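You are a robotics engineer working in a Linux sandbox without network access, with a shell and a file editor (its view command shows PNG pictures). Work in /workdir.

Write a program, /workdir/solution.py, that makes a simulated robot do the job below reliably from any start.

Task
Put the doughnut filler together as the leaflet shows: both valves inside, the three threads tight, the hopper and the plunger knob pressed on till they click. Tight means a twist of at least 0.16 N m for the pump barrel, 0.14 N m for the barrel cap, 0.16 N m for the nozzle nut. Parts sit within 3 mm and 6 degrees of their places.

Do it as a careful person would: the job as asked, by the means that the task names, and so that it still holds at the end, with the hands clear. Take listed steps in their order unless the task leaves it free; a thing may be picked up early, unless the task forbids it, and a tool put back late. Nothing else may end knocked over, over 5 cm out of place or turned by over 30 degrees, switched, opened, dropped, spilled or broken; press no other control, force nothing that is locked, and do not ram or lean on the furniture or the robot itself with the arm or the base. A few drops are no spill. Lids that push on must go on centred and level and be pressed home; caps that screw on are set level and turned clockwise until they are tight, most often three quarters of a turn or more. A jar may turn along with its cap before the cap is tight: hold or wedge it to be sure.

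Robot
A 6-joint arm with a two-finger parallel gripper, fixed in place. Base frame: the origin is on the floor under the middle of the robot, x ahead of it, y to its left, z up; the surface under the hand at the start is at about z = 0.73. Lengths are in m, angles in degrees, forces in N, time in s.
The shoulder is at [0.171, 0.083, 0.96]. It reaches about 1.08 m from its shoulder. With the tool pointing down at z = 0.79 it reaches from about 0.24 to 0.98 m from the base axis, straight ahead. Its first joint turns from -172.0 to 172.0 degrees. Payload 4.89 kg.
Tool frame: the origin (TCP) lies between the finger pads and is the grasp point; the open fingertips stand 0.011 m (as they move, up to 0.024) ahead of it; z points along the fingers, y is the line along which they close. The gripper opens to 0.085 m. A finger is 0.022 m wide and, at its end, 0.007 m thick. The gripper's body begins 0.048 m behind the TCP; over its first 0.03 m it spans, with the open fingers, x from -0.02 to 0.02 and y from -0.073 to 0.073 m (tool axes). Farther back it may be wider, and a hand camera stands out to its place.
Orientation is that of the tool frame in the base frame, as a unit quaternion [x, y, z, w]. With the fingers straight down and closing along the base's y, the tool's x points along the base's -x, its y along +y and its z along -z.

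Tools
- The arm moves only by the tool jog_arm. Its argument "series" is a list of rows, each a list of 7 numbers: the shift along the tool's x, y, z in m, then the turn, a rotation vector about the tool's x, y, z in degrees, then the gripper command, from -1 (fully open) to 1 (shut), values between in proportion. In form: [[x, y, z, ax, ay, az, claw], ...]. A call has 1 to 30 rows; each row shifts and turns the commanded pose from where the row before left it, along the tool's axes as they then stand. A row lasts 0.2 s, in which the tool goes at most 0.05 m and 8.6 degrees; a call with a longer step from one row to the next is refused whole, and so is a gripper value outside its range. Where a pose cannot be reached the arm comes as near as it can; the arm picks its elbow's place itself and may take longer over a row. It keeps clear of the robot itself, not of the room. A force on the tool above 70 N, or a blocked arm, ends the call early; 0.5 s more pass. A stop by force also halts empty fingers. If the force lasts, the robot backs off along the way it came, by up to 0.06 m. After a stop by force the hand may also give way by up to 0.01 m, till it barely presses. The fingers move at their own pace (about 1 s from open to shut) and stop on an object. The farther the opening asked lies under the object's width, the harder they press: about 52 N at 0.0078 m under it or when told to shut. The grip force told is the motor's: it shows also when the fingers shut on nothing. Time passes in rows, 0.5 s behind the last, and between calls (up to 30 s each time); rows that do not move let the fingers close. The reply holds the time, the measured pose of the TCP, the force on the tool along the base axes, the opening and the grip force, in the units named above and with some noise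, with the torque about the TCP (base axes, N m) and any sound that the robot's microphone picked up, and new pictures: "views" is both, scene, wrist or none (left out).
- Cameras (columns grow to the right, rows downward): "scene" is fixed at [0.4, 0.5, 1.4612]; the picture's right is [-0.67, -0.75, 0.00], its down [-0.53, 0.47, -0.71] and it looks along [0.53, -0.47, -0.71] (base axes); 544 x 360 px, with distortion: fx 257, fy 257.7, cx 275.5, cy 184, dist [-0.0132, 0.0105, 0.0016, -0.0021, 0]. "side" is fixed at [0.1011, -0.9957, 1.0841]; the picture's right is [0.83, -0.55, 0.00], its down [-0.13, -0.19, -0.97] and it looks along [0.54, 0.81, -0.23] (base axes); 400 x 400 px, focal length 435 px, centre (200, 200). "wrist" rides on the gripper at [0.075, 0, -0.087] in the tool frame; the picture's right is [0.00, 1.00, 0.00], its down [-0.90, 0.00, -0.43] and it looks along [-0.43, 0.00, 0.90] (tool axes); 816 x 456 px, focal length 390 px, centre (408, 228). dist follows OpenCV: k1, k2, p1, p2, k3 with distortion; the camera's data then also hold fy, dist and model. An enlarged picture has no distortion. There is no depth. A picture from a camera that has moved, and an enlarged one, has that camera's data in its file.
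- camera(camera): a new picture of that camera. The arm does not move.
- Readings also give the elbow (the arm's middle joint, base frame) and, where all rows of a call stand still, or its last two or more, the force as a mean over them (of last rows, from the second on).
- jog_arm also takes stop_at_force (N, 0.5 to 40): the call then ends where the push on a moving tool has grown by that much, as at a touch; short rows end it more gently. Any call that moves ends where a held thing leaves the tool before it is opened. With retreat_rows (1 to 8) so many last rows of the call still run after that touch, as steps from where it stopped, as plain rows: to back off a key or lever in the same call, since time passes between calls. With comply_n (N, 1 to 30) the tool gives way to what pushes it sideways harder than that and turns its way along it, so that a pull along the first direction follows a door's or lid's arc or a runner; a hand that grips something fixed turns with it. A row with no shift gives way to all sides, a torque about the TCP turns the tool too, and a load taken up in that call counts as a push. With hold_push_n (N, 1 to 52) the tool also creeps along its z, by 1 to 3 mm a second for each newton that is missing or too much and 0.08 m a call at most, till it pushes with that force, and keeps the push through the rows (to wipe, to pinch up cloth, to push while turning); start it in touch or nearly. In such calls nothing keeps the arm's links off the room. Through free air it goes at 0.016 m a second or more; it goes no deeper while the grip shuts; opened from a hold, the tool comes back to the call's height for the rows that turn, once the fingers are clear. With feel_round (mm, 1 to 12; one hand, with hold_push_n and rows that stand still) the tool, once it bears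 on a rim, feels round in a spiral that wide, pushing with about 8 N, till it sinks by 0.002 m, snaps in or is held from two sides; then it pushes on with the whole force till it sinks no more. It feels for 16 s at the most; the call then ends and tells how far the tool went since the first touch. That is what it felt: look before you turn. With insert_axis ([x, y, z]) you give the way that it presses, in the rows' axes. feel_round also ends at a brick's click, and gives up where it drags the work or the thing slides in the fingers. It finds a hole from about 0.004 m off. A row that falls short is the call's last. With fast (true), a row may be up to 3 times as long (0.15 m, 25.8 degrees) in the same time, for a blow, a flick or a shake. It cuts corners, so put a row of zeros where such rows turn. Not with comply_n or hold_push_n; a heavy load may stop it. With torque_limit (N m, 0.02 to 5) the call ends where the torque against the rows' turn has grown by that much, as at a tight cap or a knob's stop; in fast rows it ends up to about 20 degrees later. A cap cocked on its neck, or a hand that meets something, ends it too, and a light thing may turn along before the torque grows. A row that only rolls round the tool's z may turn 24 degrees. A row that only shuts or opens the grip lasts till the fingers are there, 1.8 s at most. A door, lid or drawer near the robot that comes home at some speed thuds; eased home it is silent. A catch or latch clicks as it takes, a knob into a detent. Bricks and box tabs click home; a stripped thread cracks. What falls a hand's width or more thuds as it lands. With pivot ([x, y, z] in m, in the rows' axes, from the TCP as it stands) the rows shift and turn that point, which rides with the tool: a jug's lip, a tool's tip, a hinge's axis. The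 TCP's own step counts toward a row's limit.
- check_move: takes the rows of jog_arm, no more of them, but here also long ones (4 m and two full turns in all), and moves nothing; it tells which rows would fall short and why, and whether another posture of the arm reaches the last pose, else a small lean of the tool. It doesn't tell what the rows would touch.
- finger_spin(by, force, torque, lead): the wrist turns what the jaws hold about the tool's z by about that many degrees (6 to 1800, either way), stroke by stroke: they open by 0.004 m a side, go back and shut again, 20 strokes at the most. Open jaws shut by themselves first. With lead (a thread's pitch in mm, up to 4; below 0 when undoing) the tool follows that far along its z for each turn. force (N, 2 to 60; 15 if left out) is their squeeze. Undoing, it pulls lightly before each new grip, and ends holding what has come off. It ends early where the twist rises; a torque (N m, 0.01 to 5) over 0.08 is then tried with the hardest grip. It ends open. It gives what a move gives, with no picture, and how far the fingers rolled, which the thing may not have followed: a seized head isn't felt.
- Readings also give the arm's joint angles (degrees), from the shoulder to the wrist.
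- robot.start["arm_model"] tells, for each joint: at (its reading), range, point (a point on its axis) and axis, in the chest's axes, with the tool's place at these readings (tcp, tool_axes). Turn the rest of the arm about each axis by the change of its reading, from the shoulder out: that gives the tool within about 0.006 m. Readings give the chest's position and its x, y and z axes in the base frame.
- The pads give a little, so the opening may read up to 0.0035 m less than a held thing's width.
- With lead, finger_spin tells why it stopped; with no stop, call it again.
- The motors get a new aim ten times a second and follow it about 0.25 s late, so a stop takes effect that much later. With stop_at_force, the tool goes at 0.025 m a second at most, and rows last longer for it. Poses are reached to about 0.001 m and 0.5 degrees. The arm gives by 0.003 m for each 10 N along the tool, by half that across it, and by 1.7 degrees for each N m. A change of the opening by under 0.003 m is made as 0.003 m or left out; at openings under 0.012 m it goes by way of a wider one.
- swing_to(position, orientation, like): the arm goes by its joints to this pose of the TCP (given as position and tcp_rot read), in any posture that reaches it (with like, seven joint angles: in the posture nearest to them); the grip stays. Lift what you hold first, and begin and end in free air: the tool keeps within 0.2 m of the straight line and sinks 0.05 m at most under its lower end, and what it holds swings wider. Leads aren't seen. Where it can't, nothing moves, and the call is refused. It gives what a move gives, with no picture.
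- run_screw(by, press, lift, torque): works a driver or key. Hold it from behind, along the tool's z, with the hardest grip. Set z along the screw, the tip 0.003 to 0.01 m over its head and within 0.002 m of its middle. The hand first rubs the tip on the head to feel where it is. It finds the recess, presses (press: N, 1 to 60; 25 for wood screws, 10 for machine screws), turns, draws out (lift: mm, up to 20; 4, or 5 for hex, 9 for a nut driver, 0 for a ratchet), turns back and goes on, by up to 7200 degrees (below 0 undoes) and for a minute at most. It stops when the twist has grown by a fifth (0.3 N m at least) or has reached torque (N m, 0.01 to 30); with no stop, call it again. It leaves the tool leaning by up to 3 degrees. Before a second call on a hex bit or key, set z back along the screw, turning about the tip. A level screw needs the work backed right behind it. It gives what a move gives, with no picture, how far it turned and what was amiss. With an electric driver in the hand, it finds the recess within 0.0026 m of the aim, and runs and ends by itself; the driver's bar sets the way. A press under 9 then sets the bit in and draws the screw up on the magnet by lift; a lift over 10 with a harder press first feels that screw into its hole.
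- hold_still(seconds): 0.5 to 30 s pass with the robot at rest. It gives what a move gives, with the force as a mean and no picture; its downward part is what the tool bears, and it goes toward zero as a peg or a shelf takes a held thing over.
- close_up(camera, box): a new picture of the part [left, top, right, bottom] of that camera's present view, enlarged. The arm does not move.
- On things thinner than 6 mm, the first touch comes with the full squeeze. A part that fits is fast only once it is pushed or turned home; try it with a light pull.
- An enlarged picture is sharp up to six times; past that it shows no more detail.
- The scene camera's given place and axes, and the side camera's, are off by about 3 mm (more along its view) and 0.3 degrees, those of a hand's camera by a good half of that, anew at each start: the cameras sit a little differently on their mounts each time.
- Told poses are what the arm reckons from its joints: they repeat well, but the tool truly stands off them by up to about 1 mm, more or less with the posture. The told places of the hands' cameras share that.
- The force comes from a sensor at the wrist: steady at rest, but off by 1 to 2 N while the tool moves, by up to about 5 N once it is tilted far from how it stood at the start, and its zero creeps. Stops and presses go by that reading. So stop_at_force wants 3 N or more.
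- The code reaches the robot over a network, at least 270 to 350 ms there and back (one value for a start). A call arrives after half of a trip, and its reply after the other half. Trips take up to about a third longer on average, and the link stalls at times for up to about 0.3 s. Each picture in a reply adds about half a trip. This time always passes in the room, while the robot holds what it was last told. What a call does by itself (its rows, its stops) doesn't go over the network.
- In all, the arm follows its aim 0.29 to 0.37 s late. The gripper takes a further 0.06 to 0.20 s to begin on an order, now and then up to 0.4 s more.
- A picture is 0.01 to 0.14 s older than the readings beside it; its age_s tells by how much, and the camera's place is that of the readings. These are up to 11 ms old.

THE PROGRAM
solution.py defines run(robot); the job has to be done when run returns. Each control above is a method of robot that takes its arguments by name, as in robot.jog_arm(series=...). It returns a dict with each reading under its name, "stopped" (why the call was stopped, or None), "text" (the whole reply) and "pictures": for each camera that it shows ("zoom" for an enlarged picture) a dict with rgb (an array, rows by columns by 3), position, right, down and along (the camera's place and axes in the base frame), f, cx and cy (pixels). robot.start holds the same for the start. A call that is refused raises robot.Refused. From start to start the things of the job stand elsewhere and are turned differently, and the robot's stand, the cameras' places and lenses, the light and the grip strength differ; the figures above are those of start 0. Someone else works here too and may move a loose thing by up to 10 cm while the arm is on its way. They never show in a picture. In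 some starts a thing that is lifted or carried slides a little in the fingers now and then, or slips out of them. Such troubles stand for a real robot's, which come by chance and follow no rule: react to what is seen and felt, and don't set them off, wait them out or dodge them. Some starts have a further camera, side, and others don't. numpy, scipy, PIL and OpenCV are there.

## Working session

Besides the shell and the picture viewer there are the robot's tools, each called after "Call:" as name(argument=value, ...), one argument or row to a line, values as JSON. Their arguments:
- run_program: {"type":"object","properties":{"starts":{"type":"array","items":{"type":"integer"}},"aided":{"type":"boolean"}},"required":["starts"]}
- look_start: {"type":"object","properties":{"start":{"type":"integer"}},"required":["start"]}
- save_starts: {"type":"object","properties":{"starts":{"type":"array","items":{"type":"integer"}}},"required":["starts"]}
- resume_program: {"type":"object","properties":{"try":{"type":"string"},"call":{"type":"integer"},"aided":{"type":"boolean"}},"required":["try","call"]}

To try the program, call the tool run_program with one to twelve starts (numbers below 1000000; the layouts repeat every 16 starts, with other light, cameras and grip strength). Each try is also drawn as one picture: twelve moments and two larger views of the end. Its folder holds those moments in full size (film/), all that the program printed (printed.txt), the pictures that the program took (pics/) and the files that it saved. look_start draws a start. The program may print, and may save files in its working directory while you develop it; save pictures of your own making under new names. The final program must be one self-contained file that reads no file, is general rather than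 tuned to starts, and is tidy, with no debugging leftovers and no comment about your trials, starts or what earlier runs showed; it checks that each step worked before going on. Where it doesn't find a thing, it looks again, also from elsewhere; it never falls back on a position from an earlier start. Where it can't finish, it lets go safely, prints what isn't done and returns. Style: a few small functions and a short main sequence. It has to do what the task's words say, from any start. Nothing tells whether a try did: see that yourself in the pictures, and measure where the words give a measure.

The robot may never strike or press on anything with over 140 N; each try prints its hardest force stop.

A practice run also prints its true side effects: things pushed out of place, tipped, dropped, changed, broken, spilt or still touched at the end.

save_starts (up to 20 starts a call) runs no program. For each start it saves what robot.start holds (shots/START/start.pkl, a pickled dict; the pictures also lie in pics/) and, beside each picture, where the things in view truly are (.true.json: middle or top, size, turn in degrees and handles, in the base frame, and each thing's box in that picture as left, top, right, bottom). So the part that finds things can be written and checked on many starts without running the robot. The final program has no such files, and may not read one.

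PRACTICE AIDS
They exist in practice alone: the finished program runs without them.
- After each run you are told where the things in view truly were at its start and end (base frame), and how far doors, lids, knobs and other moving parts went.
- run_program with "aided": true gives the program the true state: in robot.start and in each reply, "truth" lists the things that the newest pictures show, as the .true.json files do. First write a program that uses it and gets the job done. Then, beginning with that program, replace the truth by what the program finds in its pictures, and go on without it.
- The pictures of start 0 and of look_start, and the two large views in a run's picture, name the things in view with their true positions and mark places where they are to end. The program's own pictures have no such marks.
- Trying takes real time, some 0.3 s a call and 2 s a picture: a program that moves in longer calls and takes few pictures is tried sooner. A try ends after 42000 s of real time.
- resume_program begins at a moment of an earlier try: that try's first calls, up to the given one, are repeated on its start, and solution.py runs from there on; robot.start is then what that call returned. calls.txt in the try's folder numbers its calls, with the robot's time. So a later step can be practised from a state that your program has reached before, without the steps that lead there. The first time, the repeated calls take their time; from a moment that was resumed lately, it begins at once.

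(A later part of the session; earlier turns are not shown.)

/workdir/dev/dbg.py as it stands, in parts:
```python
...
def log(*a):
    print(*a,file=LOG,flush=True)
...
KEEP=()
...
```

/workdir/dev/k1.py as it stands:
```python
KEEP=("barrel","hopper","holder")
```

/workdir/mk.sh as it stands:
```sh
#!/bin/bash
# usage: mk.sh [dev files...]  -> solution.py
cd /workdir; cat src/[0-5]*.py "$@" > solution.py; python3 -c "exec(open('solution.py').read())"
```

```bash
cd /workdir
r=runs/016_start2; awk '/grasp barrel/{n++} n<2{print} n==2{c++; if(c<24) print}' $r/log.txt | grep -v "turn 30" | sed 's/the force on the tool changed.*//; s/mf: \[[^]]*\]//' | cut -c1-150 | awk 'NR<=17 || NR>30' | head -120
```

```text
  find base 0.56 ([579.2, -228.1, 735.1], 0.0) 18
  find leaflet 0.48 ([829.0, -300.9, 863.7], 27.0) 18
  find board 0.49 ([604.1, -21.3, 739.0], 0.0) 18
  find hopper 0.47 ([648.3, -4.8, 802.0], 0.0) 18
  find lid 0.61 ([416.8, 131.1, 747.0], 0.0) 18
  find barrel 0.3 ([713.4, -605.5, 748.0], 92.0) 18
  find holder 0.55 ([604.5, -473.2, 741.0], 0.0) 18
  find cap 0.62 ([452.5, -469.2, 738.0], 0.0) 18
  find knob 0.56 ([681.8, -344.9, 744.5], 0.0) 18
  find nut 0.64 ([408.7, -337.1, 738.0], 0.0) 18
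  find piston 0.56 ([604.6, -473.1, 791.5], 0.0) 18
  find nozzle 0.49 ([625.0, -549.5, 772.0], 0.0) 18
  find spring 0.45 ([537.7, -427.3, 745.0], 0.0) 18
  find valve 0.49 ([391.8, 10.2, 748.0], 0.0) 18
  find valve 0.46 ([349.1, -272.4, 748.0], 0.0) 18
  find barrel 0.3 ([713.5, -605.6, 747.6], 92.0) 18
  find barrel 0.43 ([712.7, -603.7, 748.5], 89.0) 3
   fit#7 valve grasp 0.05 moved [-2.8, -1.6, 0.0] 0.0 tilt 0.0
  !! grasp the valve is not where it was
  !! fetch the valve is not where it was
  find valve 0.23 ([343.4, -325.8, 748.0], 0.0) 4
  find valve 0.46 ([344.0, -322.3, 738.9], 105.0) 4
  find valve 0.5 ([343.8, -321.9, 739.2], 103.0) 3
   fit#8 valve grasp 0.77 moved [0.1, -1.6, -0.2] 0.9 tilt 102.4
   fit#9 valve fit_held 0.56 moved [-0.1, -0.9, 0.0] 0.0 tilt 102.4
 grasp valve t345 z28.2 F[-1.8, -0.3, 1.0] w11.9/37 inhand [-17.6, 0.3, 41.5] lean 48.0
   fit#10 valve fit_held 0.59 moved [0.1, 0.1, 0.0] 0.0 tilt 102.4
   fit#11 valve fit_held 0.64 moved [0.5, 0.5, 0.0] 0.0 tilt 0.1
   fit#12 valve fit_held 0.66 moved [0.7, 0.1, 2.3] 0.9 tilt 0.9
    ~ t364 z36.2 F[-0.3, -1.1, 0.3] w11.9/37 stopped in row 6: F
 lower gap -0.0 t364 z36.2 F[-0.3, -1.1, 0.3] w11.9/37
   fit#13 valve fetch 0.63 moved [-1.0, -1.3, 0.0] 0.0 tilt 0.0
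   fit#14 valve grasp 0.79 moved [0.2, -0.6, 0.0] 0.0 tilt 0.0
   fit#15 valve fit_held 0.68 moved [0.5, 0.3, -0.0] 0.0 tilt 0.0
 grasp valve t405 z47.1 F[-0.8, 0.2, 0.3] w11.9/42 inhand [0.2, 0.3, 47.1] lean 0.0
   fit#16 valve fit_held 0.65 moved [0.3, -0.1, -0.0] 0.0 tilt 0.0
   fit#17 valve fit_held 0.64 moved [0.2, -0.0, -0.0] 0.0 tilt 0.1
   fit#17 base insert 0.73 moved [-0.1, 0.0, -0.0] 0.0 tilt 0.1
    ~ t421 z91.1 F[0.7, -0.3, -0.1] w11.9/42 stopped in row 12: F
 lower gap 2.7 t421 z91.1 F[0.7, -0.3, -0.1] w11.9/42
   fit#18 valve fit_held 0.63 moved [0.3, -0.0, -0.0] 0.0 tilt 0.3
   fit#18 base insert 0.75 moved [0.2, -0.1, -0.0] 0.0 tilt 0.1
    ~ t436 z91.5 F[-0.1, 0.0, 0.9] w11.9/42 stopped in row 13: F
 lower gap 3.1 t436 z91.5 F[-0.1, 0.0, 0.9] w11.9/42
    ~ t444 z90.2 F[-0.3, -0.1, 0.7] w11.9/41  | the tool went since the first touch: [-0.0017, 0.0007, -0.0014] | stopped in row 12: it sank and bears
 push 10 {'feel_round': 3} t444 z90.2 F[-0.3, -0.1, 0.7] w11.9/41 mean force: [0.74, -0.84, 7.55] | the tool went since the first touch: [-0.0017, 0.0
   fit#18 base check 0.72 moved [-0.2, 0.3, -0.0] 0.0 tilt 0.1
   fit#19 valve check 0.69 moved [-0.5, -0.3, 3.6] 3.8 tilt 3.8
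CHECK valve 3.6 t463 z126.5 F[-0.9, 0.0, 0.1] w85.1/0
   fit#20 nozzle grasp 0.63 moved [0.1, 1.3, 0.0] 0.0 tilt 0.0
   fit#21 nozzle fit_held 0.64 moved [1.6, 0.3, 0.0] 0.0 tilt 0.0
 grasp nozzle t487 z70.8 F[-0.5, 0.0, 0.1] w7.7/51 inhand [-0.5, 0.6, 70.8] lean 0.0
   fit#22 nozzle fit_held 0.62 moved [-0.2, 0.3, 0.0] 0.0 tilt 0.0
   fit#23 nozzle fit_held 0.66 moved [0.6, -0.0, 0.0] 0.0 tilt 0.3
   fit#24 nozzle fit_held 0.63 moved [0.2, 0.3, 1.8] 0.5 tilt 0.6
   fit#24 base insert 0.73 moved [0.2, -0.3, -0.0] 0.0 tilt 0.1
    ~ t507 z125.8 F[-0.8, -0.2, 0.3] w7.7/51 stopped in row 18: F
 lower gap 1.5 t507 z125.8 F[-0.8, -0.2, 0.3] w7.7/51
   fit#24 base check 0.64 moved [-0.3, -0.0, -0.1] 0.0 tilt 0.1
   fit#25 nozzle check 0.63 moved [-0.8, -0.7, 0.3] 0.6 tilt 0.6
CHECK nozzle 0.3 t527 z189.8 F[-1.1, -0.4, -0.3] w84.7/0
   fit#26 nut grasp 0.86 moved [0.6, 0.4, 0.0] 0.0 tilt 0.0
   fit#27 nut fit_held 0.84 moved [0.6, 0.3, 0.0] 0.0 tilt 0.0
 grasp nut t552 z28.0 F[-0.2, -0.2, -0.3] w41.6/51 inhand [-8.0, 0.5, 27.7] lean 30.0
   fit#28 nut fit_held 0.83 moved [0.3, 0.5, 0.0] 0.0 tilt 0.0
   fit#29 nut fit_held 0.82 moved [0.6, 0.1, 0.0] 0.0 tilt 0.0
   fit#29 base insert 0.68 moved [0.2, 0.6, -0.0] 0.0 tilt 0.1
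   fit#30 nozzle insert 0.53 moved [0.1, -0.3, 0.0] 0.1 tilt 0.6
    ~ t576 z95.1 F[-1.9, 0.2, -0.7] w41.6/51 stopped in row 12: F
 lower gap 20.8 t576 z95.1 F[-1.9, 0.2, -0.7] w41.6/51
   fit#31 nut fit_held 0.83 moved [0.1, -0.2, 0.0] 0.0 tilt 0.0
   fit#31 base insert 0.62 moved [0.0, -0.2, -0.0] 0.0 tilt 0.1
   fit#32 nozzle insert 0.56 moved [1.1, -0.5, -0.0] 0.1 tilt 0.5
    ~ t596 z94.9 F[-2.0, 0.5, -0.8] w41.6/50 stopped in row 12: F
 lower gap 20.6 t596 z94.9 F[-2.0, 0.5, -0.8] w41.6/50
    ~ t603 z77.2 F[-2.4, 0.3, 1.4] w41.6/51  | the tool went since the first touch: [-0.0011, 0.0016, -0.0057] | stopped in row 12: it sank and bears 
 push 10 {'feel_round': 3} t603 z77.2 F[-2.4, 0.3, 1.4] w41.6/51 mean force: [-3.51, 1.51, 6.12] | the tool went since the first touch: [-0.0011, 0.00
    ~ t925 z74.2 F[-0.3, -0.1, 0.7] w40.9/49 stopped in row 6: the torque grew by the amount asked; the commanded pose is now the measured one
    turn 0.7 yaw 15.7 z74.7 F[0.3, -0.3, 0.1] T[0.04, -0.01, 0.25]
    turn 0.7 yaw 14.8 z74.7 F[0.2, -0.3, -0.0] T[0.02, -0.0, 0.25]
    turn 0.7 yaw 14.2 z74.7 F[0.1, -0.4, -0.0] T[0.05, -0.0, 0.25]
    turn 0.7 yaw 13.7 z74.7 F[0.1, -0.1, -0.0] T[-0.01, -0.0, 0.27]
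    turn 0.7 yaw 12.6 z74.7 F[-0.1, 0.3, 0.1] T[-0.09, -0.03, 0.29]
    turn 0.7 yaw 12.1 z74.7 F[0.0, 0.2, 0.0] T[-0.06, -0.04, 0.29]
    turn 0.7 yaw 11.6 z74.7 F[0.2, 0.1, 0.2] T[-0.07, -0.01, 0.28]
    turn 0.7 yaw 10.6 z74.6 F[0.2, -0.2, -0.1] T[-0.01, 0.02, 0.31]
 tighten True
   fit#32 base check 0.68 moved [0.1, 0.1, -0.0] 0.0 tilt 0.1
   fit#33 nut check 0.76 moved [0.1, -0.3, 1.1] 0.8 tilt 0.9
CHECK nut 1.1 t1021 z122.9 F[-1.1, -0.2, -0.2] w84.7/0
   fit#34 barrel grasp 0.52 moved [0.1, 0.3, 0.1] 0.9 tilt 89.4
   fit#35 barrel fit_held 0.56 moved [-0.1, -0.5, 0.0] 0.0 tilt 89.4
 grasp barrel t1046 z28.7 F[-0.3, -0.7, -0.3] w38.1/44 inhand [39.0, 0.1, 46.1] lean 40.0
   fit#36 barrel fit_held 0.57 moved [0.3, 0.2, 0.0] 0.0 tilt 89.3
   fit#37 barrel fit_held 0.44 moved [0.9, -0.3, 0.0] 0.0 tilt 0.3
   fit#38 barrel fit_held 0.51 moved [-0.4, 2.3, 0.9] 6.1 tilt 6.4
    ~ t1069 z60.3 F[-1.0, -0.9, 0.9] w38.1/44 stopped in row 6: F
 lower gap 2.5 t1069 z60.3 F[-1.0, -0.9, 0.9] w38.1/44
   fit#39 barrel fetch 0.54 moved [0.6, -1.6, -0.0] 0.0 tilt 0.0
   fit#40 barrel grasp 0.61 moved [0.1, 0.2, -0.0] 0.0 tilt 0.0
   fit#41 barrel fit_held 0.59 moved [0.8, -0.1, -0.0] 0.0 tilt 0.0
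 grasp barrel t1107 z79.6 F[-1.0, -0.4, 0.4] w38.1/41 inhand [-0.7, 0.1, 79.6] lean 0.0
   fit#42 barrel fit_held 0.62 moved [0.2, 0.2, -0.0] 0.0 tilt 0.1
   fit#43 barrel fit_held 0.63 moved [0.5, 0.0, -0.0] 0.0 tilt 0.0
   fit#43 base insert 0.68 moved [-0.2, -0.2, -0.0] 0.0 tilt 0.1
    ~ t1128 z119.5 F[-0.8, -0.5, 0.4] w38.1/42 stopped in row 11: F
 lower gap -0.2 t1128 z119.5 F[-0.8, -0.5, 0.4] w38.1/42
```

```bash
cd /workdir && ls src dev && wc -l src/*.py
```

```text
dev:
c1.py
dbg.py
e1.py
e2.py
e3.py
e4.py
e5.py
g1.py
g2.py
geo.py
hook.py
k1.py
lib0.py
m1.py
m2.py
m3.py
m4.py
m5.py
m6.py
montage.py
off.py
prof.py
prof2.py
rect.py
t_col.py
t_dbg.py
t_hop.py
t_survey.py
ts.sh
x1.py

src:
00_geometry.py
10_parts.py
20_vision.py
30_survey.py
40_arm.py
50_plan.py
55_scout.py
57_hands.py
59_main.py
  167 src/00_geometry.py
   70 src/10_parts.py
  157 src/20_vision.py
  180 src/30_survey.py
  124 src/40_arm.py
   44 src/50_plan.py
  125 src/55_scout.py
  218 src/57_hands.py
   68 src/59_main.py
 1153 total
```

```bash
cd /workdir && cat src/00_geometry.py src/10_parts.py src/20_vision.py
```

```text
"""Puts the doughnut filler together, finding and checking every part with the wrist camera."""
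from collections import namedtuple
from functools import cache
from itertools import islice

import cv2
import numpy as np
from scipy.spatial.transform import Rotation

MM = 1e-3
UP = np.array([0.0, 0.0, 1.0])
BENCH = 0.73


class Trouble(Exception):
    """A step did not work."""


# ---------------------------------------------------------------- frames (4 x 4 matrices)

def unit(v):
    return v / (np.linalg.norm(v, axis=-1, keepdims=True) + 1e-12)


def frame(place=(0, 0, 0), turn=(0, 0, 0)):
    """A shift in metres after a turn, given as a rotation vector in degrees."""
    T = np.eye(4)
    T[:3, :3] = Rotation.from_rotvec(np.array(turn, float), degrees=True).as_matrix()
    T[:3, 3] = place
    return T


def about(point, turn):
    return frame(point, turn) @ frame(-np.asarray(point))


def raised(T, height):
    return frame(UP * height) @ T


def apply(T, points):
    return points @ T[:3, :3].T + T[:3, 3]


def inverse(T):
    return np.linalg.inv(T)


def turn_of(T):
    return Rotation.from_matrix(T[:3, :3]).as_rotvec(degrees=True)


def bearing(v):
    return np.degrees(np.arctan2(v[1], v[0]))


def distance(a, b):
    return np.linalg.norm(a - b)


def wrap(angle):
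    return (angle + 180) % 360 - 180


def angle_between(a, b):
    return np.degrees(np.arccos(np.clip(unit(a) @ unit(b), -1, 1)))


def tool_at(place, yaw, lean=0):
    """Fingers down and the camera behind them as seen along yaw; lean swings the fingers ahead."""
    return frame(place, (0, 0, yaw)) @ frame(turn=(0, 180 - lean, 0))


def between(A, B, step, angle):
    """Evenly spaced poses from just after A up to B."""
    shift, turn = B[:3, 3] - A[:3, 3], turn_of(inverse(A) @ B)
    n = max(1, int(np.ceil(max(np.linalg.norm(shift) / step, np.linalg.norm(turn) / angle) - 1e-6)))
    return [frame(shift * k / n) @ A @ frame(turn=turn * k / n) for k in range(1, n + 1)]


# ---------------------------------------------------------------- solids (given in mm)

class Lathe:
    """A body of revolution about z; its outline lists (radius, height) corners."""

    def __init__(self, outline, x=0):
        self.outline = np.array(outline) * MM
        self.origin = np.array([x * MM, 0, 0])
        self.sides = list(zip(self.outline, np.roll(self.outline, -1, 0)))

    def ring(self, r, z, angles):
        return np.stack(np.broadcast_arrays(r * np.cos(angles), r * np.sin(angles), z), -1) + self.origin

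    def hides(self, points, eye):
        """Whether the way from each point to the eye crosses the surface."""
        p, d = points - self.origin, eye - points
        hidden = np.zeros(len(p), bool)
        for (r, z), (r2, z2) in self.sides:
            slope = (r2 - r) / (z2 - z or 1e-6)
            radius, growth = r + slope * (p[:, 2] - z), slope * d[:, 2]
            a = d[:, 0] ** 2 + d[:, 1] ** 2 - growth ** 2
            b = p[:, 0] * d[:, 0] + p[:, 1] * d[:, 1] - radius * growth
            square = b ** 2 - a * (p[:, 0] ** 2 + p[:, 1] ** 2 - radius ** 2)
            for t in (-b + np.outer((-1, 1), np.sqrt(np.abs(square)))) / (a + 1e-15):
                share = (p[:, 2] + t * d[:, 2] - z) / (z2 - z or 1e-6)
                hidden |= (square > 0) & (t > 0.003) & (t < 1) & (share > 0) & (share < 1)
        return hidden

    @cache
    def skin(self, gap):
        return np.vstack([self.ring(r, z, np.linspace(0, 2 * np.pi, int(2 * np.pi * r / gap) + 2))
                          for a, b in self.sides for r, z in np.linspace(a, b, int(np.hypot(*(b - a)) / gap) + 2)])

    def edges(self, eye):
        """Points and tangents of the corner circles and of the outline lines seen from the eye."""
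        eye = eye - self.origin
        for (r, z), (r2, z2) in self.sides:
            if r > 0:
                angles = np.linspace(0, 2 * np.pi, int(np.clip(6000 * r, 30, 100)), endpoint=False)
                yield self.ring(r, z, angles), self.ring(1, 0, angles + np.pi / 2) - self.origin
            if r > 0 and abs(z2 - z) > 2 * MM:
                cosine = (r + (r2 - r) * (eye[2] - z) / (z2 - z)) / np.hypot(*eye[:2])
                for side in (-1, 1) if abs(cosine) < 1 else ():
                    angle = np.arctan2(eye[1], eye[0]) + side * np.arccos(cosine)
                    yield line(self.ring(r, z, angle), self.ring(r2, z2, angle), 1.2 * MM)


class Box:
    def __init__(self, x, y, z):
        self.low, self.high = np.sort([x, y, z]).T * MM
        self.corners = np.array([(a, b, c) for a in x for b in y for c in z]) * MM

    def hides(self, points, eye):
        enters, leaves = np.sort([(self.low - points) / (eye - points), (self.high - points) / (eye - points)], 0)
        return (np.maximum(enters.max(1), 0) + 0.002 < leaves.min(1)) & (leaves.min(1) < 1)

    @cache
    def skin(self, gap):
        axes = [np.linspace(a, b, int((b - a) / gap) + 2) for a, b in zip(self.low, self.high)]
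        points = np.stack(np.meshgrid(*axes), -1).reshape(-1, 3)
        return points[((points == self.low) | (points == self.high)).any(1)]

    def edges(self, eye):
        return [line(self.corners[i], self.corners[i + bit], 5 * MM) for i in range(8) for bit in (1, 2, 4) if not i & bit]


def line(a, b, gap):
    n = int(np.linalg.norm(b - a) / gap) + 2
    return a + np.outer((np.arange(n) + 0.5) / n, b - a), np.tile(unit(b - a), (n, 1))


@cache
def hand_solids(gap):
    """The gripper, so many mm open, with its camera, in the tool frame."""
    half, tip = gap / 2, fingertip(gap * MM) / MM
    solids = [Box((-20, 20), (-55 - 0.45 * half, 55 + 0.45 * half), (-95, -48)), Box((-40, 40), (-40, 40), (-200, -95)),
              Box((-56, -30), (-15, 15), (-120, -78)), Box((38, 102), (-16, 16), (-125, -78))]
    for side in (-1, 1):
        solids += [Box((-11, 11), (side * (half + 0.3), side * (half + 7.5)), (tip - 38, tip)),
                   Box((-11, 11), (side * (half + 7), side * (half + 13)), (tip - 38, tip - 6)),
                   Box((-20, 20), (side * (half + 2), side * (half + 32)), (-48, tip - 36))]
    return solids


def fingertip(opening):
    """How far the fingertips stand ahead of the TCP."""
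    return np.sqrt(0.057 ** 2 - (opening / 2 - 0.005) ** 2) - 0.0327


# ---------------------------------------------------------------- the things on the bench

HOPPER_PORT, BOSS, NOZZLE_PORT = -88, 0, 72
SEAT = [(5.5, 49), (4.6, 48.1), (4.6, 40)]

SOLIDS = {
    "base": [Box((-131.3, 107.3), (-59.2, 59.2), (0, 10)), Box((-118, 94.2), (-29.1, 29.1), (10, 40)),
             Lathe([(21, 40), (21, 60.6), (17, 61), (15.4, 59.4), (15.4, 49)] + SEAT, HOPPER_PORT),
             Lathe([(0, 40), (13, 40), (13, 48.7), (11.7, 50), (0, 50)], BOSS),
             Lathe([(15.9, 40), (15.9, 54.7), (12.7, 55), (11.9, 54.2), (11.9, 49)] + SEAT, NOZZLE_PORT)],
    "valve": [Lathe([(0, 0), (3.1, 0), (3.9, 0.9), (3.9, 8.3), (10.9, 8.3), (10.9, 11.4), (5.9, 11.4), (5.9, 33.5), (4.4, 36), (0, 36)])],
    "nozzle": [Lathe([(10, 0), (15.5, 0), (15.5, 2.7), (12.2, 2.7), (12.2, 23), (3.8, 31.8), (3.8, 80), (2.6, 84), (0, 84),
                      (0, 30), (10, 21)])],
    "nut": [Lathe([(16.6, 0), (20.9, 0), (20.9, 15.3), (20.4, 16), (13.4, 16), (12.7, 14.7), (12.7, 12.4), (16.6, 12.4)])],
    "barrel": [Lathe([(15, 0), (19, 0), (19, 22.5), (19, 52.5), (19, 75), (15, 75), (13.8, 73.8), (13.8, 1.2)])],
    "piston": [Lathe([(0, 0), (12.7, 0), (12.7, 13.4), (4.9, 13.4), (4.9, 113.4), (3.7, 115), (0, 115)])],
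    "cap": [Lathe([(19.4, 0), (24, 0), (24, 15.4), (23.5, 16), (6.4, 16), (5.4, 14.5), (5.4, 12), (19.4, 12)])],
    "spring": [Lathe([(6.1, 0), (8.4, 0), (8.4, 30), (6.1, 30)])],
    "knob": [Lathe([(5, 0), (12, 0), (12, 15.1), (19.8, 15.1), (19.8, 24.3), (18.3, 26.3), (0, 29), (0, 12), (5, 12)])],
    "hopper": [Lathe([(11.8, 0), (15, 0), (15, 11.5), (19.2, 11.5), (19.2, 32), (46, 72), (46, 131), (44.3, 131), (44.3, 72),
                      (17.6, 33), (11.8, 33)])],
    "lid": [Lathe([(0, 0), (42, 0), (42, 6.5), (49, 6.5), (49, 9.7), (8.2, 12), (8.2, 19.3), (12.6, 19.3), (12.6, 33), (0, 34)])],
    "holder": [Lathe([(0, 0), (26, 0), (26, 4), (18, 4), (18, 22), (14.5, 22), (14.5, 4), (0, 4)])],
    "board": [Box((-65, 65), (-100, 100), (0, 18))],
    "leaflet": [Box((-1, 1), (-210, 210), (0, 300))],
}


class Thing:
    def __init__(self, kind, pose, solids=None):
        self.kind, self.pose, self.solids = kind, pose, solids or SOLIDS[kind]

    @property
    def axis(self):
        return self.pose[:3, 2]

    @property
    def upright(self):
        return self.axis[2] > 0.97

    @property
    def top(self):
        return self.skin(0.01)[:, 2].max()

    @property
    def middle(self):
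        skin = self.solids[0].skin(0.05)
        return apply(self.pose, (skin.min(0) + skin.max(0)) / 2 * ((0, 0, 1) if isinstance(self.solids[0], Lathe) else 1))

    @property
    def size(self):
        return np.ptp(self.solids[0].skin(0.05), axis=0).max()

    def at(self, height, x=0):
        """The point on the axis so many mm above the foot."""
        return apply(self.pose, np.array([x, 0, height]) * MM)

    def hides(self, points, eye):
        points, eye = apply(inverse(self.pose), points), apply(inverse(self.pose), eye)
        return np.any([solid.hides(points, eye) for solid in self.solids], 0)

    def skin(self, gap):
        return apply(self.pose, np.vstack([solid.skin(gap) for solid in self.solids]))

    def edges(self, eye):
        eye = apply(inverse(self.pose), eye)
        points, tangents = map(np.vstack, zip(*[edge for solid in self.solids for edge in solid.edges(eye)]))
        return apply(self.pose, points), tangents @ self.pose[:3, :3].T


# ---------------------------------------------------------------- fitting a thing's edges to pictures

CAMERA = frame((0.075, 0, -0.0874), (-20.0, -20.0, 88.38))


def camera_pose(picture):
    axes = np.column_stack([picture["right"], picture["down"], picture["along"]])
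    return frame(picture["position"], Rotation.from_matrix(axes).as_rotvec(degrees=True))


class View:
    """A picture without distortion, with the camera's pose and the hand that hides part of it."""

    def __init__(self, picture, pose, hand=()):
        self.rgb, self.pose, self.hand = picture["rgb"], pose, hand
        self.lens = np.array([[picture["f"], 0, picture["cx"] - 0.5], [0, picture["f"], picture["cy"] - 0.5], [0, 0, 1]])
        self.slopes = {}

    @property
    def eye(self):
        return self.pose[:3, 3]

    @property
    def projection(self):
        return self.lens @ inverse(self.pose)[:3]

    def pixels(self, points):
        p = apply(self.projection, points)
        return np.float32(p[..., :2] / np.maximum(p[..., 2:], 1e-3))

    def pixel_size(self, point):
        return np.linalg.norm(point - self.eye) / self.lens[0, 0]

    def shows(self, points):
        uv = self.pixels(points)
        return ((uv > 3) & (uv < np.array(self.rgb.shape[1::-1]) - 4)).all(-1)

    def cover(self, things, grow):
        """Mask of the pixels that these things take up."""
        mask = np.zeros(self.rgb.shape[:2], np.uint8)
        for thing in things:
            for solid in thing.solids:
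                points = apply(thing.pose, solid.skin(0.01))
                ahead = points[(points - self.eye) @ self.pose[:3, 2] > 0.02]
                if len(ahead):
                    cv2.fillConvexPoly(mask, cv2.convexHull(np.int32(self.pixels(ahead))), 1)
        return cv2.dilate(mask, np.ones((2 * grow + 1,) * 2)) > 0

    def edge_strength(self, points, tangents, spots, blur):
        """How clearly, in units of the grain, edges run at spots[i] the way the edge at points[i] does."""
        blur = max(1.0, round(blur))
        if blur not in self.slopes:
            tone = cv2.GaussianBlur(np.sqrt(np.float32(self.rgb) + 4), (0, 0), blur)
            dy, dx = np.gradient(tone, axis=(0, 1))
            tensor = np.stack([dx * dx, dx * dy, dy * dy], -1).sum(2)
            self.slopes[blur] = tensor / (np.percentile(tensor[..., 0] + tensor[..., 2], 35) * 10 + (0.06 / blur) ** 2)
        tx, ty = unit(self.pixels(points + tangents * MM) - self.pixels(points)).T[..., None]
        xx, xy, yy = cv2.remap(self.slopes[blur], self.pixels(spots), None, cv2.INTER_CUBIC).transpose(2, 0, 1)
        along = xx * tx * tx + 2 * xy * tx * ty + yy * ty * ty
        return np.maximum(xx + yy - 5 * along, 0)


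def visible_edges(view, thing, others):
    points, tangents = thing.edges(view.eye)
    keep = view.shows(points) & (points[:, 2] > BENCH - 3 * MM)
    for other in [thing, *view.hand[:1], *others]:
        if np.linalg.norm(other.middle - thing.middle) < 0.3:
            keep[keep] = ~other.hides(points[keep], view.eye)
    return points[keep], tangents[keep]


def edge_gaps(view, thing, others, reach):
    """Visible edge points, their normals, the gaps to the edges in the picture, and weights."""
    points, tangents = visible_edges(view, thing, others)
    if len(points) < 10:
        return np.zeros((0, 3)), np.zeros((0, 3)), np.zeros(0), np.zeros(0)
    normals = unit(np.cross(tangents, view.eye - points))
    pixel = view.pixel_size(points.mean(0))
    steps = np.linspace(-1, 1, 61) * max(2 * reach, 3 * pixel)
    strength = view.edge_strength(points, tangents, points[:, None] + normals[:, None] * steps[:, None], reach / pixel / 6)
    clarity = strength / (1 + strength)
    peaks = (strength >= np.roll(strength, 1, 1)) & (strength > np.roll(strength, -1, 1))
    peaks[:, [0, -1]] = False
    best = np.argmax(peaks * clarity * np.exp(-2 * (steps / steps[-1]) ** 2), 1)
    return points, normals, steps[best], (peaks * clarity)[np.arange(len(best)), best]


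def robust_solve(jacobian, gaps, weights, scale, prior, so_far):
    """The change that best closes the gaps, where a total change of prior's size is to be expected."""
    change = np.zeros(len(prior))
    for _ in range(6):
        w = weights / (1 + ((gaps - jacobian @ change) / scale) ** 2) / scale ** 2 / 4
        change = np.linalg.solve(jacobian.T * w @ jacobian + np.diag(prior ** -2.0), jacobian.T @ (w * gaps) - so_far / prior ** 2)
    return change


def motion_rows(points, normals, axes):
    """How far a shift (m) and a turn (degrees) in these axes carry the points along their normals."""
    points, normals = apply(inverse(axes), points), normals @ axes[:3, :3]
    return np.hstack([normals, np.radians(np.cross(points, normals))])


def moved_in(axes, motion):
    return axes @ motion @ inverse(axes)


def moved(pose, axes, change):
    return moved_in(axes, frame(change[:3], change[3:6])) @ pose


def fit(thing, views, others, axes, play, reaches=(1.5, 0.8, 0.4, 0.3)):
    """Moves the thing onto its edges, by about play (mm, degrees) in the axes; tells the share that match."""
    prior, total = np.array(play) * [MM, MM, MM, 1, 1, 1], np.zeros(6)
    pixel = min(view.pixel_size(thing.at(0)) for view in views)
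    for reach in reaches:
        points, normals, gaps, weights = map(np.concatenate, zip(*[edge_gaps(v, thing, others, reach * MM) for v in views]))
        if len(points) == 0:
            return 0.0
        jacobian = motion_rows(points, normals, axes)
        change = robust_solve(jacobian, gaps, weights, max(reach * MM, pixel) / 2, prior, total)
        thing.pose, total = moved(thing.pose, axes, change), total + change
    return weights @ np.exp(-((gaps - jacobian @ change) / max(0.5 * MM, pixel)) ** 2) / (len(gaps) + 15 * len(views))


def search(thing, view, others, shifts, blur=0.4 * MM):
    """The shift that lays the thing's edges best on the picture's, and how well."""
    points, tangents = visible_edges(view, thing, others)
    if len(points) < 10:
        return 0.0, np.zeros(3)
    strength = view.edge_strength(points, tangents, points[:, None] + shifts, blur / view.pixel_size(points.mean(0)))
    scores = np.mean(strength / (4 + strength), 0)
    return scores.max(), shifts[scores.argmax()]


def grid(a, b, reach, step):
    s = np.arange(-reach, reach + step / 2, step) * MM
    return (s[:, None, None] * a + s[:, None] * b).reshape(-1, 3)


def calibrate(base, views):
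    """Fits the base, and the camera's seat on the hand, to views from several sides; gives the seat's correction."""
    prior = np.array([5 * MM, 5 * MM, 1e-6, 1e-3, 1e-3, 3, 2 * MM, 2 * MM, 2.5 * MM, 0.2, 0.2, 0.2])
    mount, total, lens = np.eye(4), np.zeros(12), frame(CAMERA[:3, 3])
    for reach in (3, 2, 1.5, 1, 0.7, 0.5, 0.4, 0.3):
        ports, rows = Thing("base", base.pose, base.solids[2:]), []
        for view in views:
            points, normals, gaps, weights = edge_gaps(view, base if reach > 1 else ports, [], reach * MM)
            rows.append(np.column_stack([motion_rows(points, normals, base.pose),
                                         -motion_rows(points, normals, view.hand[0].pose @ lens), gaps, weights]))
        rows = np.vstack(rows)
        change = robust_solve(rows[:, :12], rows[:, 12], rows[:, 13], reach * MM / 2, prior, total)
        base.pose, mount, total = moved(base.pose, base.pose, change), moved(mount, lens, change[6:]), total + change
        for view in views:
            view.pose = moved(view.pose, view.hand[0].pose @ lens, change[6:])
    return mount
```

```bash
cd /workdir && cat src/40_arm.py src/50_plan.py
```

```text
# ---------------------------------------------------------------- the arm

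SHOULDER = np.array([0.06, 0.0, 0.96])
WRIST, SIDESTEP, LINK = 0.242, 0.134, 0.1
GIVE = np.array([0.15, 0.15, 0.3]) * MM


def posture(T):
    """Waist angle, reach and height of the wrist, and the three wrist angles for a pose of the tool."""
    wrist = T[:3, 3] - WRIST * T[:3, 2] - SHOULDER
    reach = np.sqrt(max(wrist[0] ** 2 + wrist[1] ** 2 - SIDESTEP ** 2, 1e-4))
    waist = bearing(wrist) - bearing((reach, SIDESTEP))
    turn = Rotation.from_matrix(tool_at(SHOULDER, waist)[:3, :3].T @ T[:3, :3])
    return np.array([waist, reach, wrist[2], *turn.as_euler("YXZ", degrees=True)])


def pose_of(q):
    turn = Rotation.from_euler("YXZ", q[3:], degrees=True).as_rotvec(degrees=True)
    return tool_at(SHOULDER, q[0]) @ frame((-q[1], SIDESTEP, -q[2]), turn) @ frame(UP * WRIST)


def wrist_links(T):
    """Points along the middle of the wrist and the forearm's end, and how hard the pose is to reach (1: not at all)."""
    waist, reach, height, pitch, roll, spin = posture(T)
    joint = np.array([reach - LINK * np.cos(np.radians(pitch)), 0, height + LINK * np.sin(np.radians(pitch))])
    points = [(reach, SIDESTEP, height), joint + (0, SIDESTEP, 0), joint + (0, SIDESTEP / 2, 0), joint, 0.8 * joint]
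    span = np.linalg.norm(joint)
    strain = max(ramp(span, 0.74, 0.805), ramp(span, 0.25, 0.17), ramp(reach, 0.22, 0.14), abs(spin / 172) ** 3, abs(roll / 70) ** 3)
    return apply(frame(SHOULDER, (0, 0, waist)), np.array(points)), strain


class Arm:
    """The robot, with what it holds. Moves start from the measured pose."""

    def __init__(self, robot):
        self.robot, self.claw = robot, -1.0
        self.held = self.in_hand = None
        self.mount = np.eye(4)
        self.read(robot.start)

    def read(self, reply):
        self.reply, self.opening, self.force = reply, reply["opening"], np.array(reply["force"])
        self.pose = frame(reply["position"], Rotation.from_quat(reply["tcp_rot"]).as_rotvec(degrees=True))
        if self.held:
            self.held.pose = self.pose @ self.in_hand

    def hold(self, thing):
        self.held, self.in_hand = thing, inverse(self.pose) @ thing.pose

    @property
    def gripping(self):
        return self.reply["finger_force"] > 8 and self.opening > 1.2 * MM

    def move(self, *poses, step=0.04, angle=8, **options):
        """Goes through the poses in straight lines; tells why it was stopped, if it was."""
        path = [self.pose]
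        for pose in poses:
            path += between(path[-1], pose, step, angle)
        shifts = [inverse(a) @ b for a, b in zip(path, path[1:])]
        rows = [[*T[:3, 3].tolist(), *turn_of(T).tolist(), self.claw] for T in shifts]
        for first in range(0, len(rows), 30):
            self.read(self.robot.jog_arm(series=rows[first:first + 30], **options))
            if self.reply["stopped"]:
                return self.reply["stopped"]

    def stay(self, rows=2, **options):
        self.read(self.robot.jog_arm(series=[[0, 0, 0, 0, 0, 0, self.claw]] * rows, **options))

    def turn(self, point, degrees, rate, lead=0.0, **options):
        """Turns clockwise about the upright line through the point, sinking by lead for each turn."""
        rows = max(1, round(abs(degrees) / rate))
        down = -self.pose[2, :3] * degrees / rows
        row = [*(down * lead / 360).tolist(), *down.tolist(), self.claw]
        self.read(self.robot.jog_arm(series=[row] * rows, pivot=apply(inverse(self.pose), point).tolist(), **options))
        return self.reply["stopped"]

    def push(self, force, **options):
        """Pushes straight down with this force."""
        self.stay(12, hold_push_n=force, insert_axis=(-self.pose[2, :3]).tolist(), **options)

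    def load(self, point, readings=1):
        """The force on the resting tool, and the torque about the point."""
        loads = []
        for _ in range(readings):
            self.stay(2)
            loads.append([*self.force, *(self.reply["ft_torque"] + np.cross(self.pose[:3, 3] - point, self.force))])
        return np.mean(loads, 0)

    def relax(self, zero):
        """Gives way to the force on the tool, of which zero is the reading in free air."""
        for _ in range(3):
            force = self.load(self.pose[:3, 3])[:3] - zero[:3]
            if np.linalg.norm(force) < 2:
                return
            self.move(frame(force * GIVE) @ self.pose)

    def aim(self, pose):
        """Goes to a nearby pose as exactly as it can."""
        for _ in range(3):
            self.move(pose, pose, pose, step=0.02, angle=4)
            if distance(self.pose[:3, 3], pose[:3, 3]) < 0.35 * MM:
                return

    def fingers(self, opening):
        self.claw = float(np.clip(1 - 2 * opening / 0.085, -1, 1))
        self.stay(3)

    def look(self, point=None, span=0.06):
        """The wrist camera's view, or with a point, the part of it that is so high around that point."""
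        self.stay(1)
        if point is None:
            picture = self.robot.camera(camera="wrist")["pictures"]["wrist"]
        else:
            view = View(self.robot.start["pictures"]["wrist"], self.pose @ CAMERA)
            size = np.array(view.rgb.shape[1::-1])
            half = size / 2 * np.clip(span / view.pixel_size(point) / size[1], 1 / 6, 1)
            middle = np.clip(view.pixels(point), half, size - half)
            box = np.round([*(middle - half), *(middle + half)]).tolist()
            picture = self.robot.close_up(camera="wrist", box=box)["pictures"]["zoom"]
        pose = moved_in(self.pose, self.mount) @ camera_pose(picture)
        hand = [Thing("hand", self.pose, hand_solids(round(self.opening / MM)))]
        return View(picture, pose, hand + ([Thing(self.held.kind, self.held.pose)] if self.held else []))


# ---------------------------------------------------------------- keeping clear of things

def hand_points(opening):
    return np.vstack([solid.skin(0.008) for solid in hand_solids(round(opening / MM))])


class Terrain:
    """The height of what stands on each cell of the bench."""

    def __init__(self, things, clutter):
        heights = np.maximum(height_map(things), clutter)
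        self.near, self.around, self.far = (widened(heights, by) for by in (0.004, 0.02, 0.06))

    def room(self, pose, points, heights):
        """How far the tool could sink before these points of it, or the wrist, touch something."""
        points, links = apply(pose, points), wrist_links(pose)[0]
        return min(np.min(points[:, 2] - heights[cells_of(points)]), np.min(links[:, 2] - self.far[cells_of(links)]) - 0.06) - BENCH

    def cost(self, poses, opening):
        """Infinite if the hand can't be at one of the poses, and the lower the more room and ease it has."""
        points, strain = hand_points(opening), max(wrist_links(pose)[1] for pose in poses)
        if strain >= 1 or any(self.room(pose, points, self.near) < 0 for pose in poses):
            return np.inf
        return 2 * strain + max(0, *(-self.room(pose, points, self.around) for pose in poses)) / 0.01

    def way(self, start, goal, points, clearance):
        """Poses from start to goal that rise over everything between them."""
        a, b = posture(start), posture(goal)
        count = int(np.max(np.abs(b - a) / (2.5, 0.03, 0.03, 5, 5, 7))) + 2
        way = [pose_of(q) for q in np.linspace(a, b, count)]
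        needed = np.array([T[2, 3] - self.room(T, points, self.around) + clearance for T in way])
        needed = np.max([needed, np.r_[needed[1:], 0], np.r_[0, needed[:-1]], [T[2, 3] for T in way]], 0)
        levels = np.minimum(np.maximum.accumulate(needed), np.maximum.accumulate(needed[::-1])[::-1])
        return [raised(T, level - T[2, 3]) for T, level in zip(way, levels)] + [goal]


def cheapest(options, what):
    """The option that costs least, from (cost, option) pairs."""
    cost, option = min(options, key=lambda pair: pair[0], default=(np.inf, None))
    if cost == np.inf:
        raise Trouble(f"there is no room to {what}")
    return option
```

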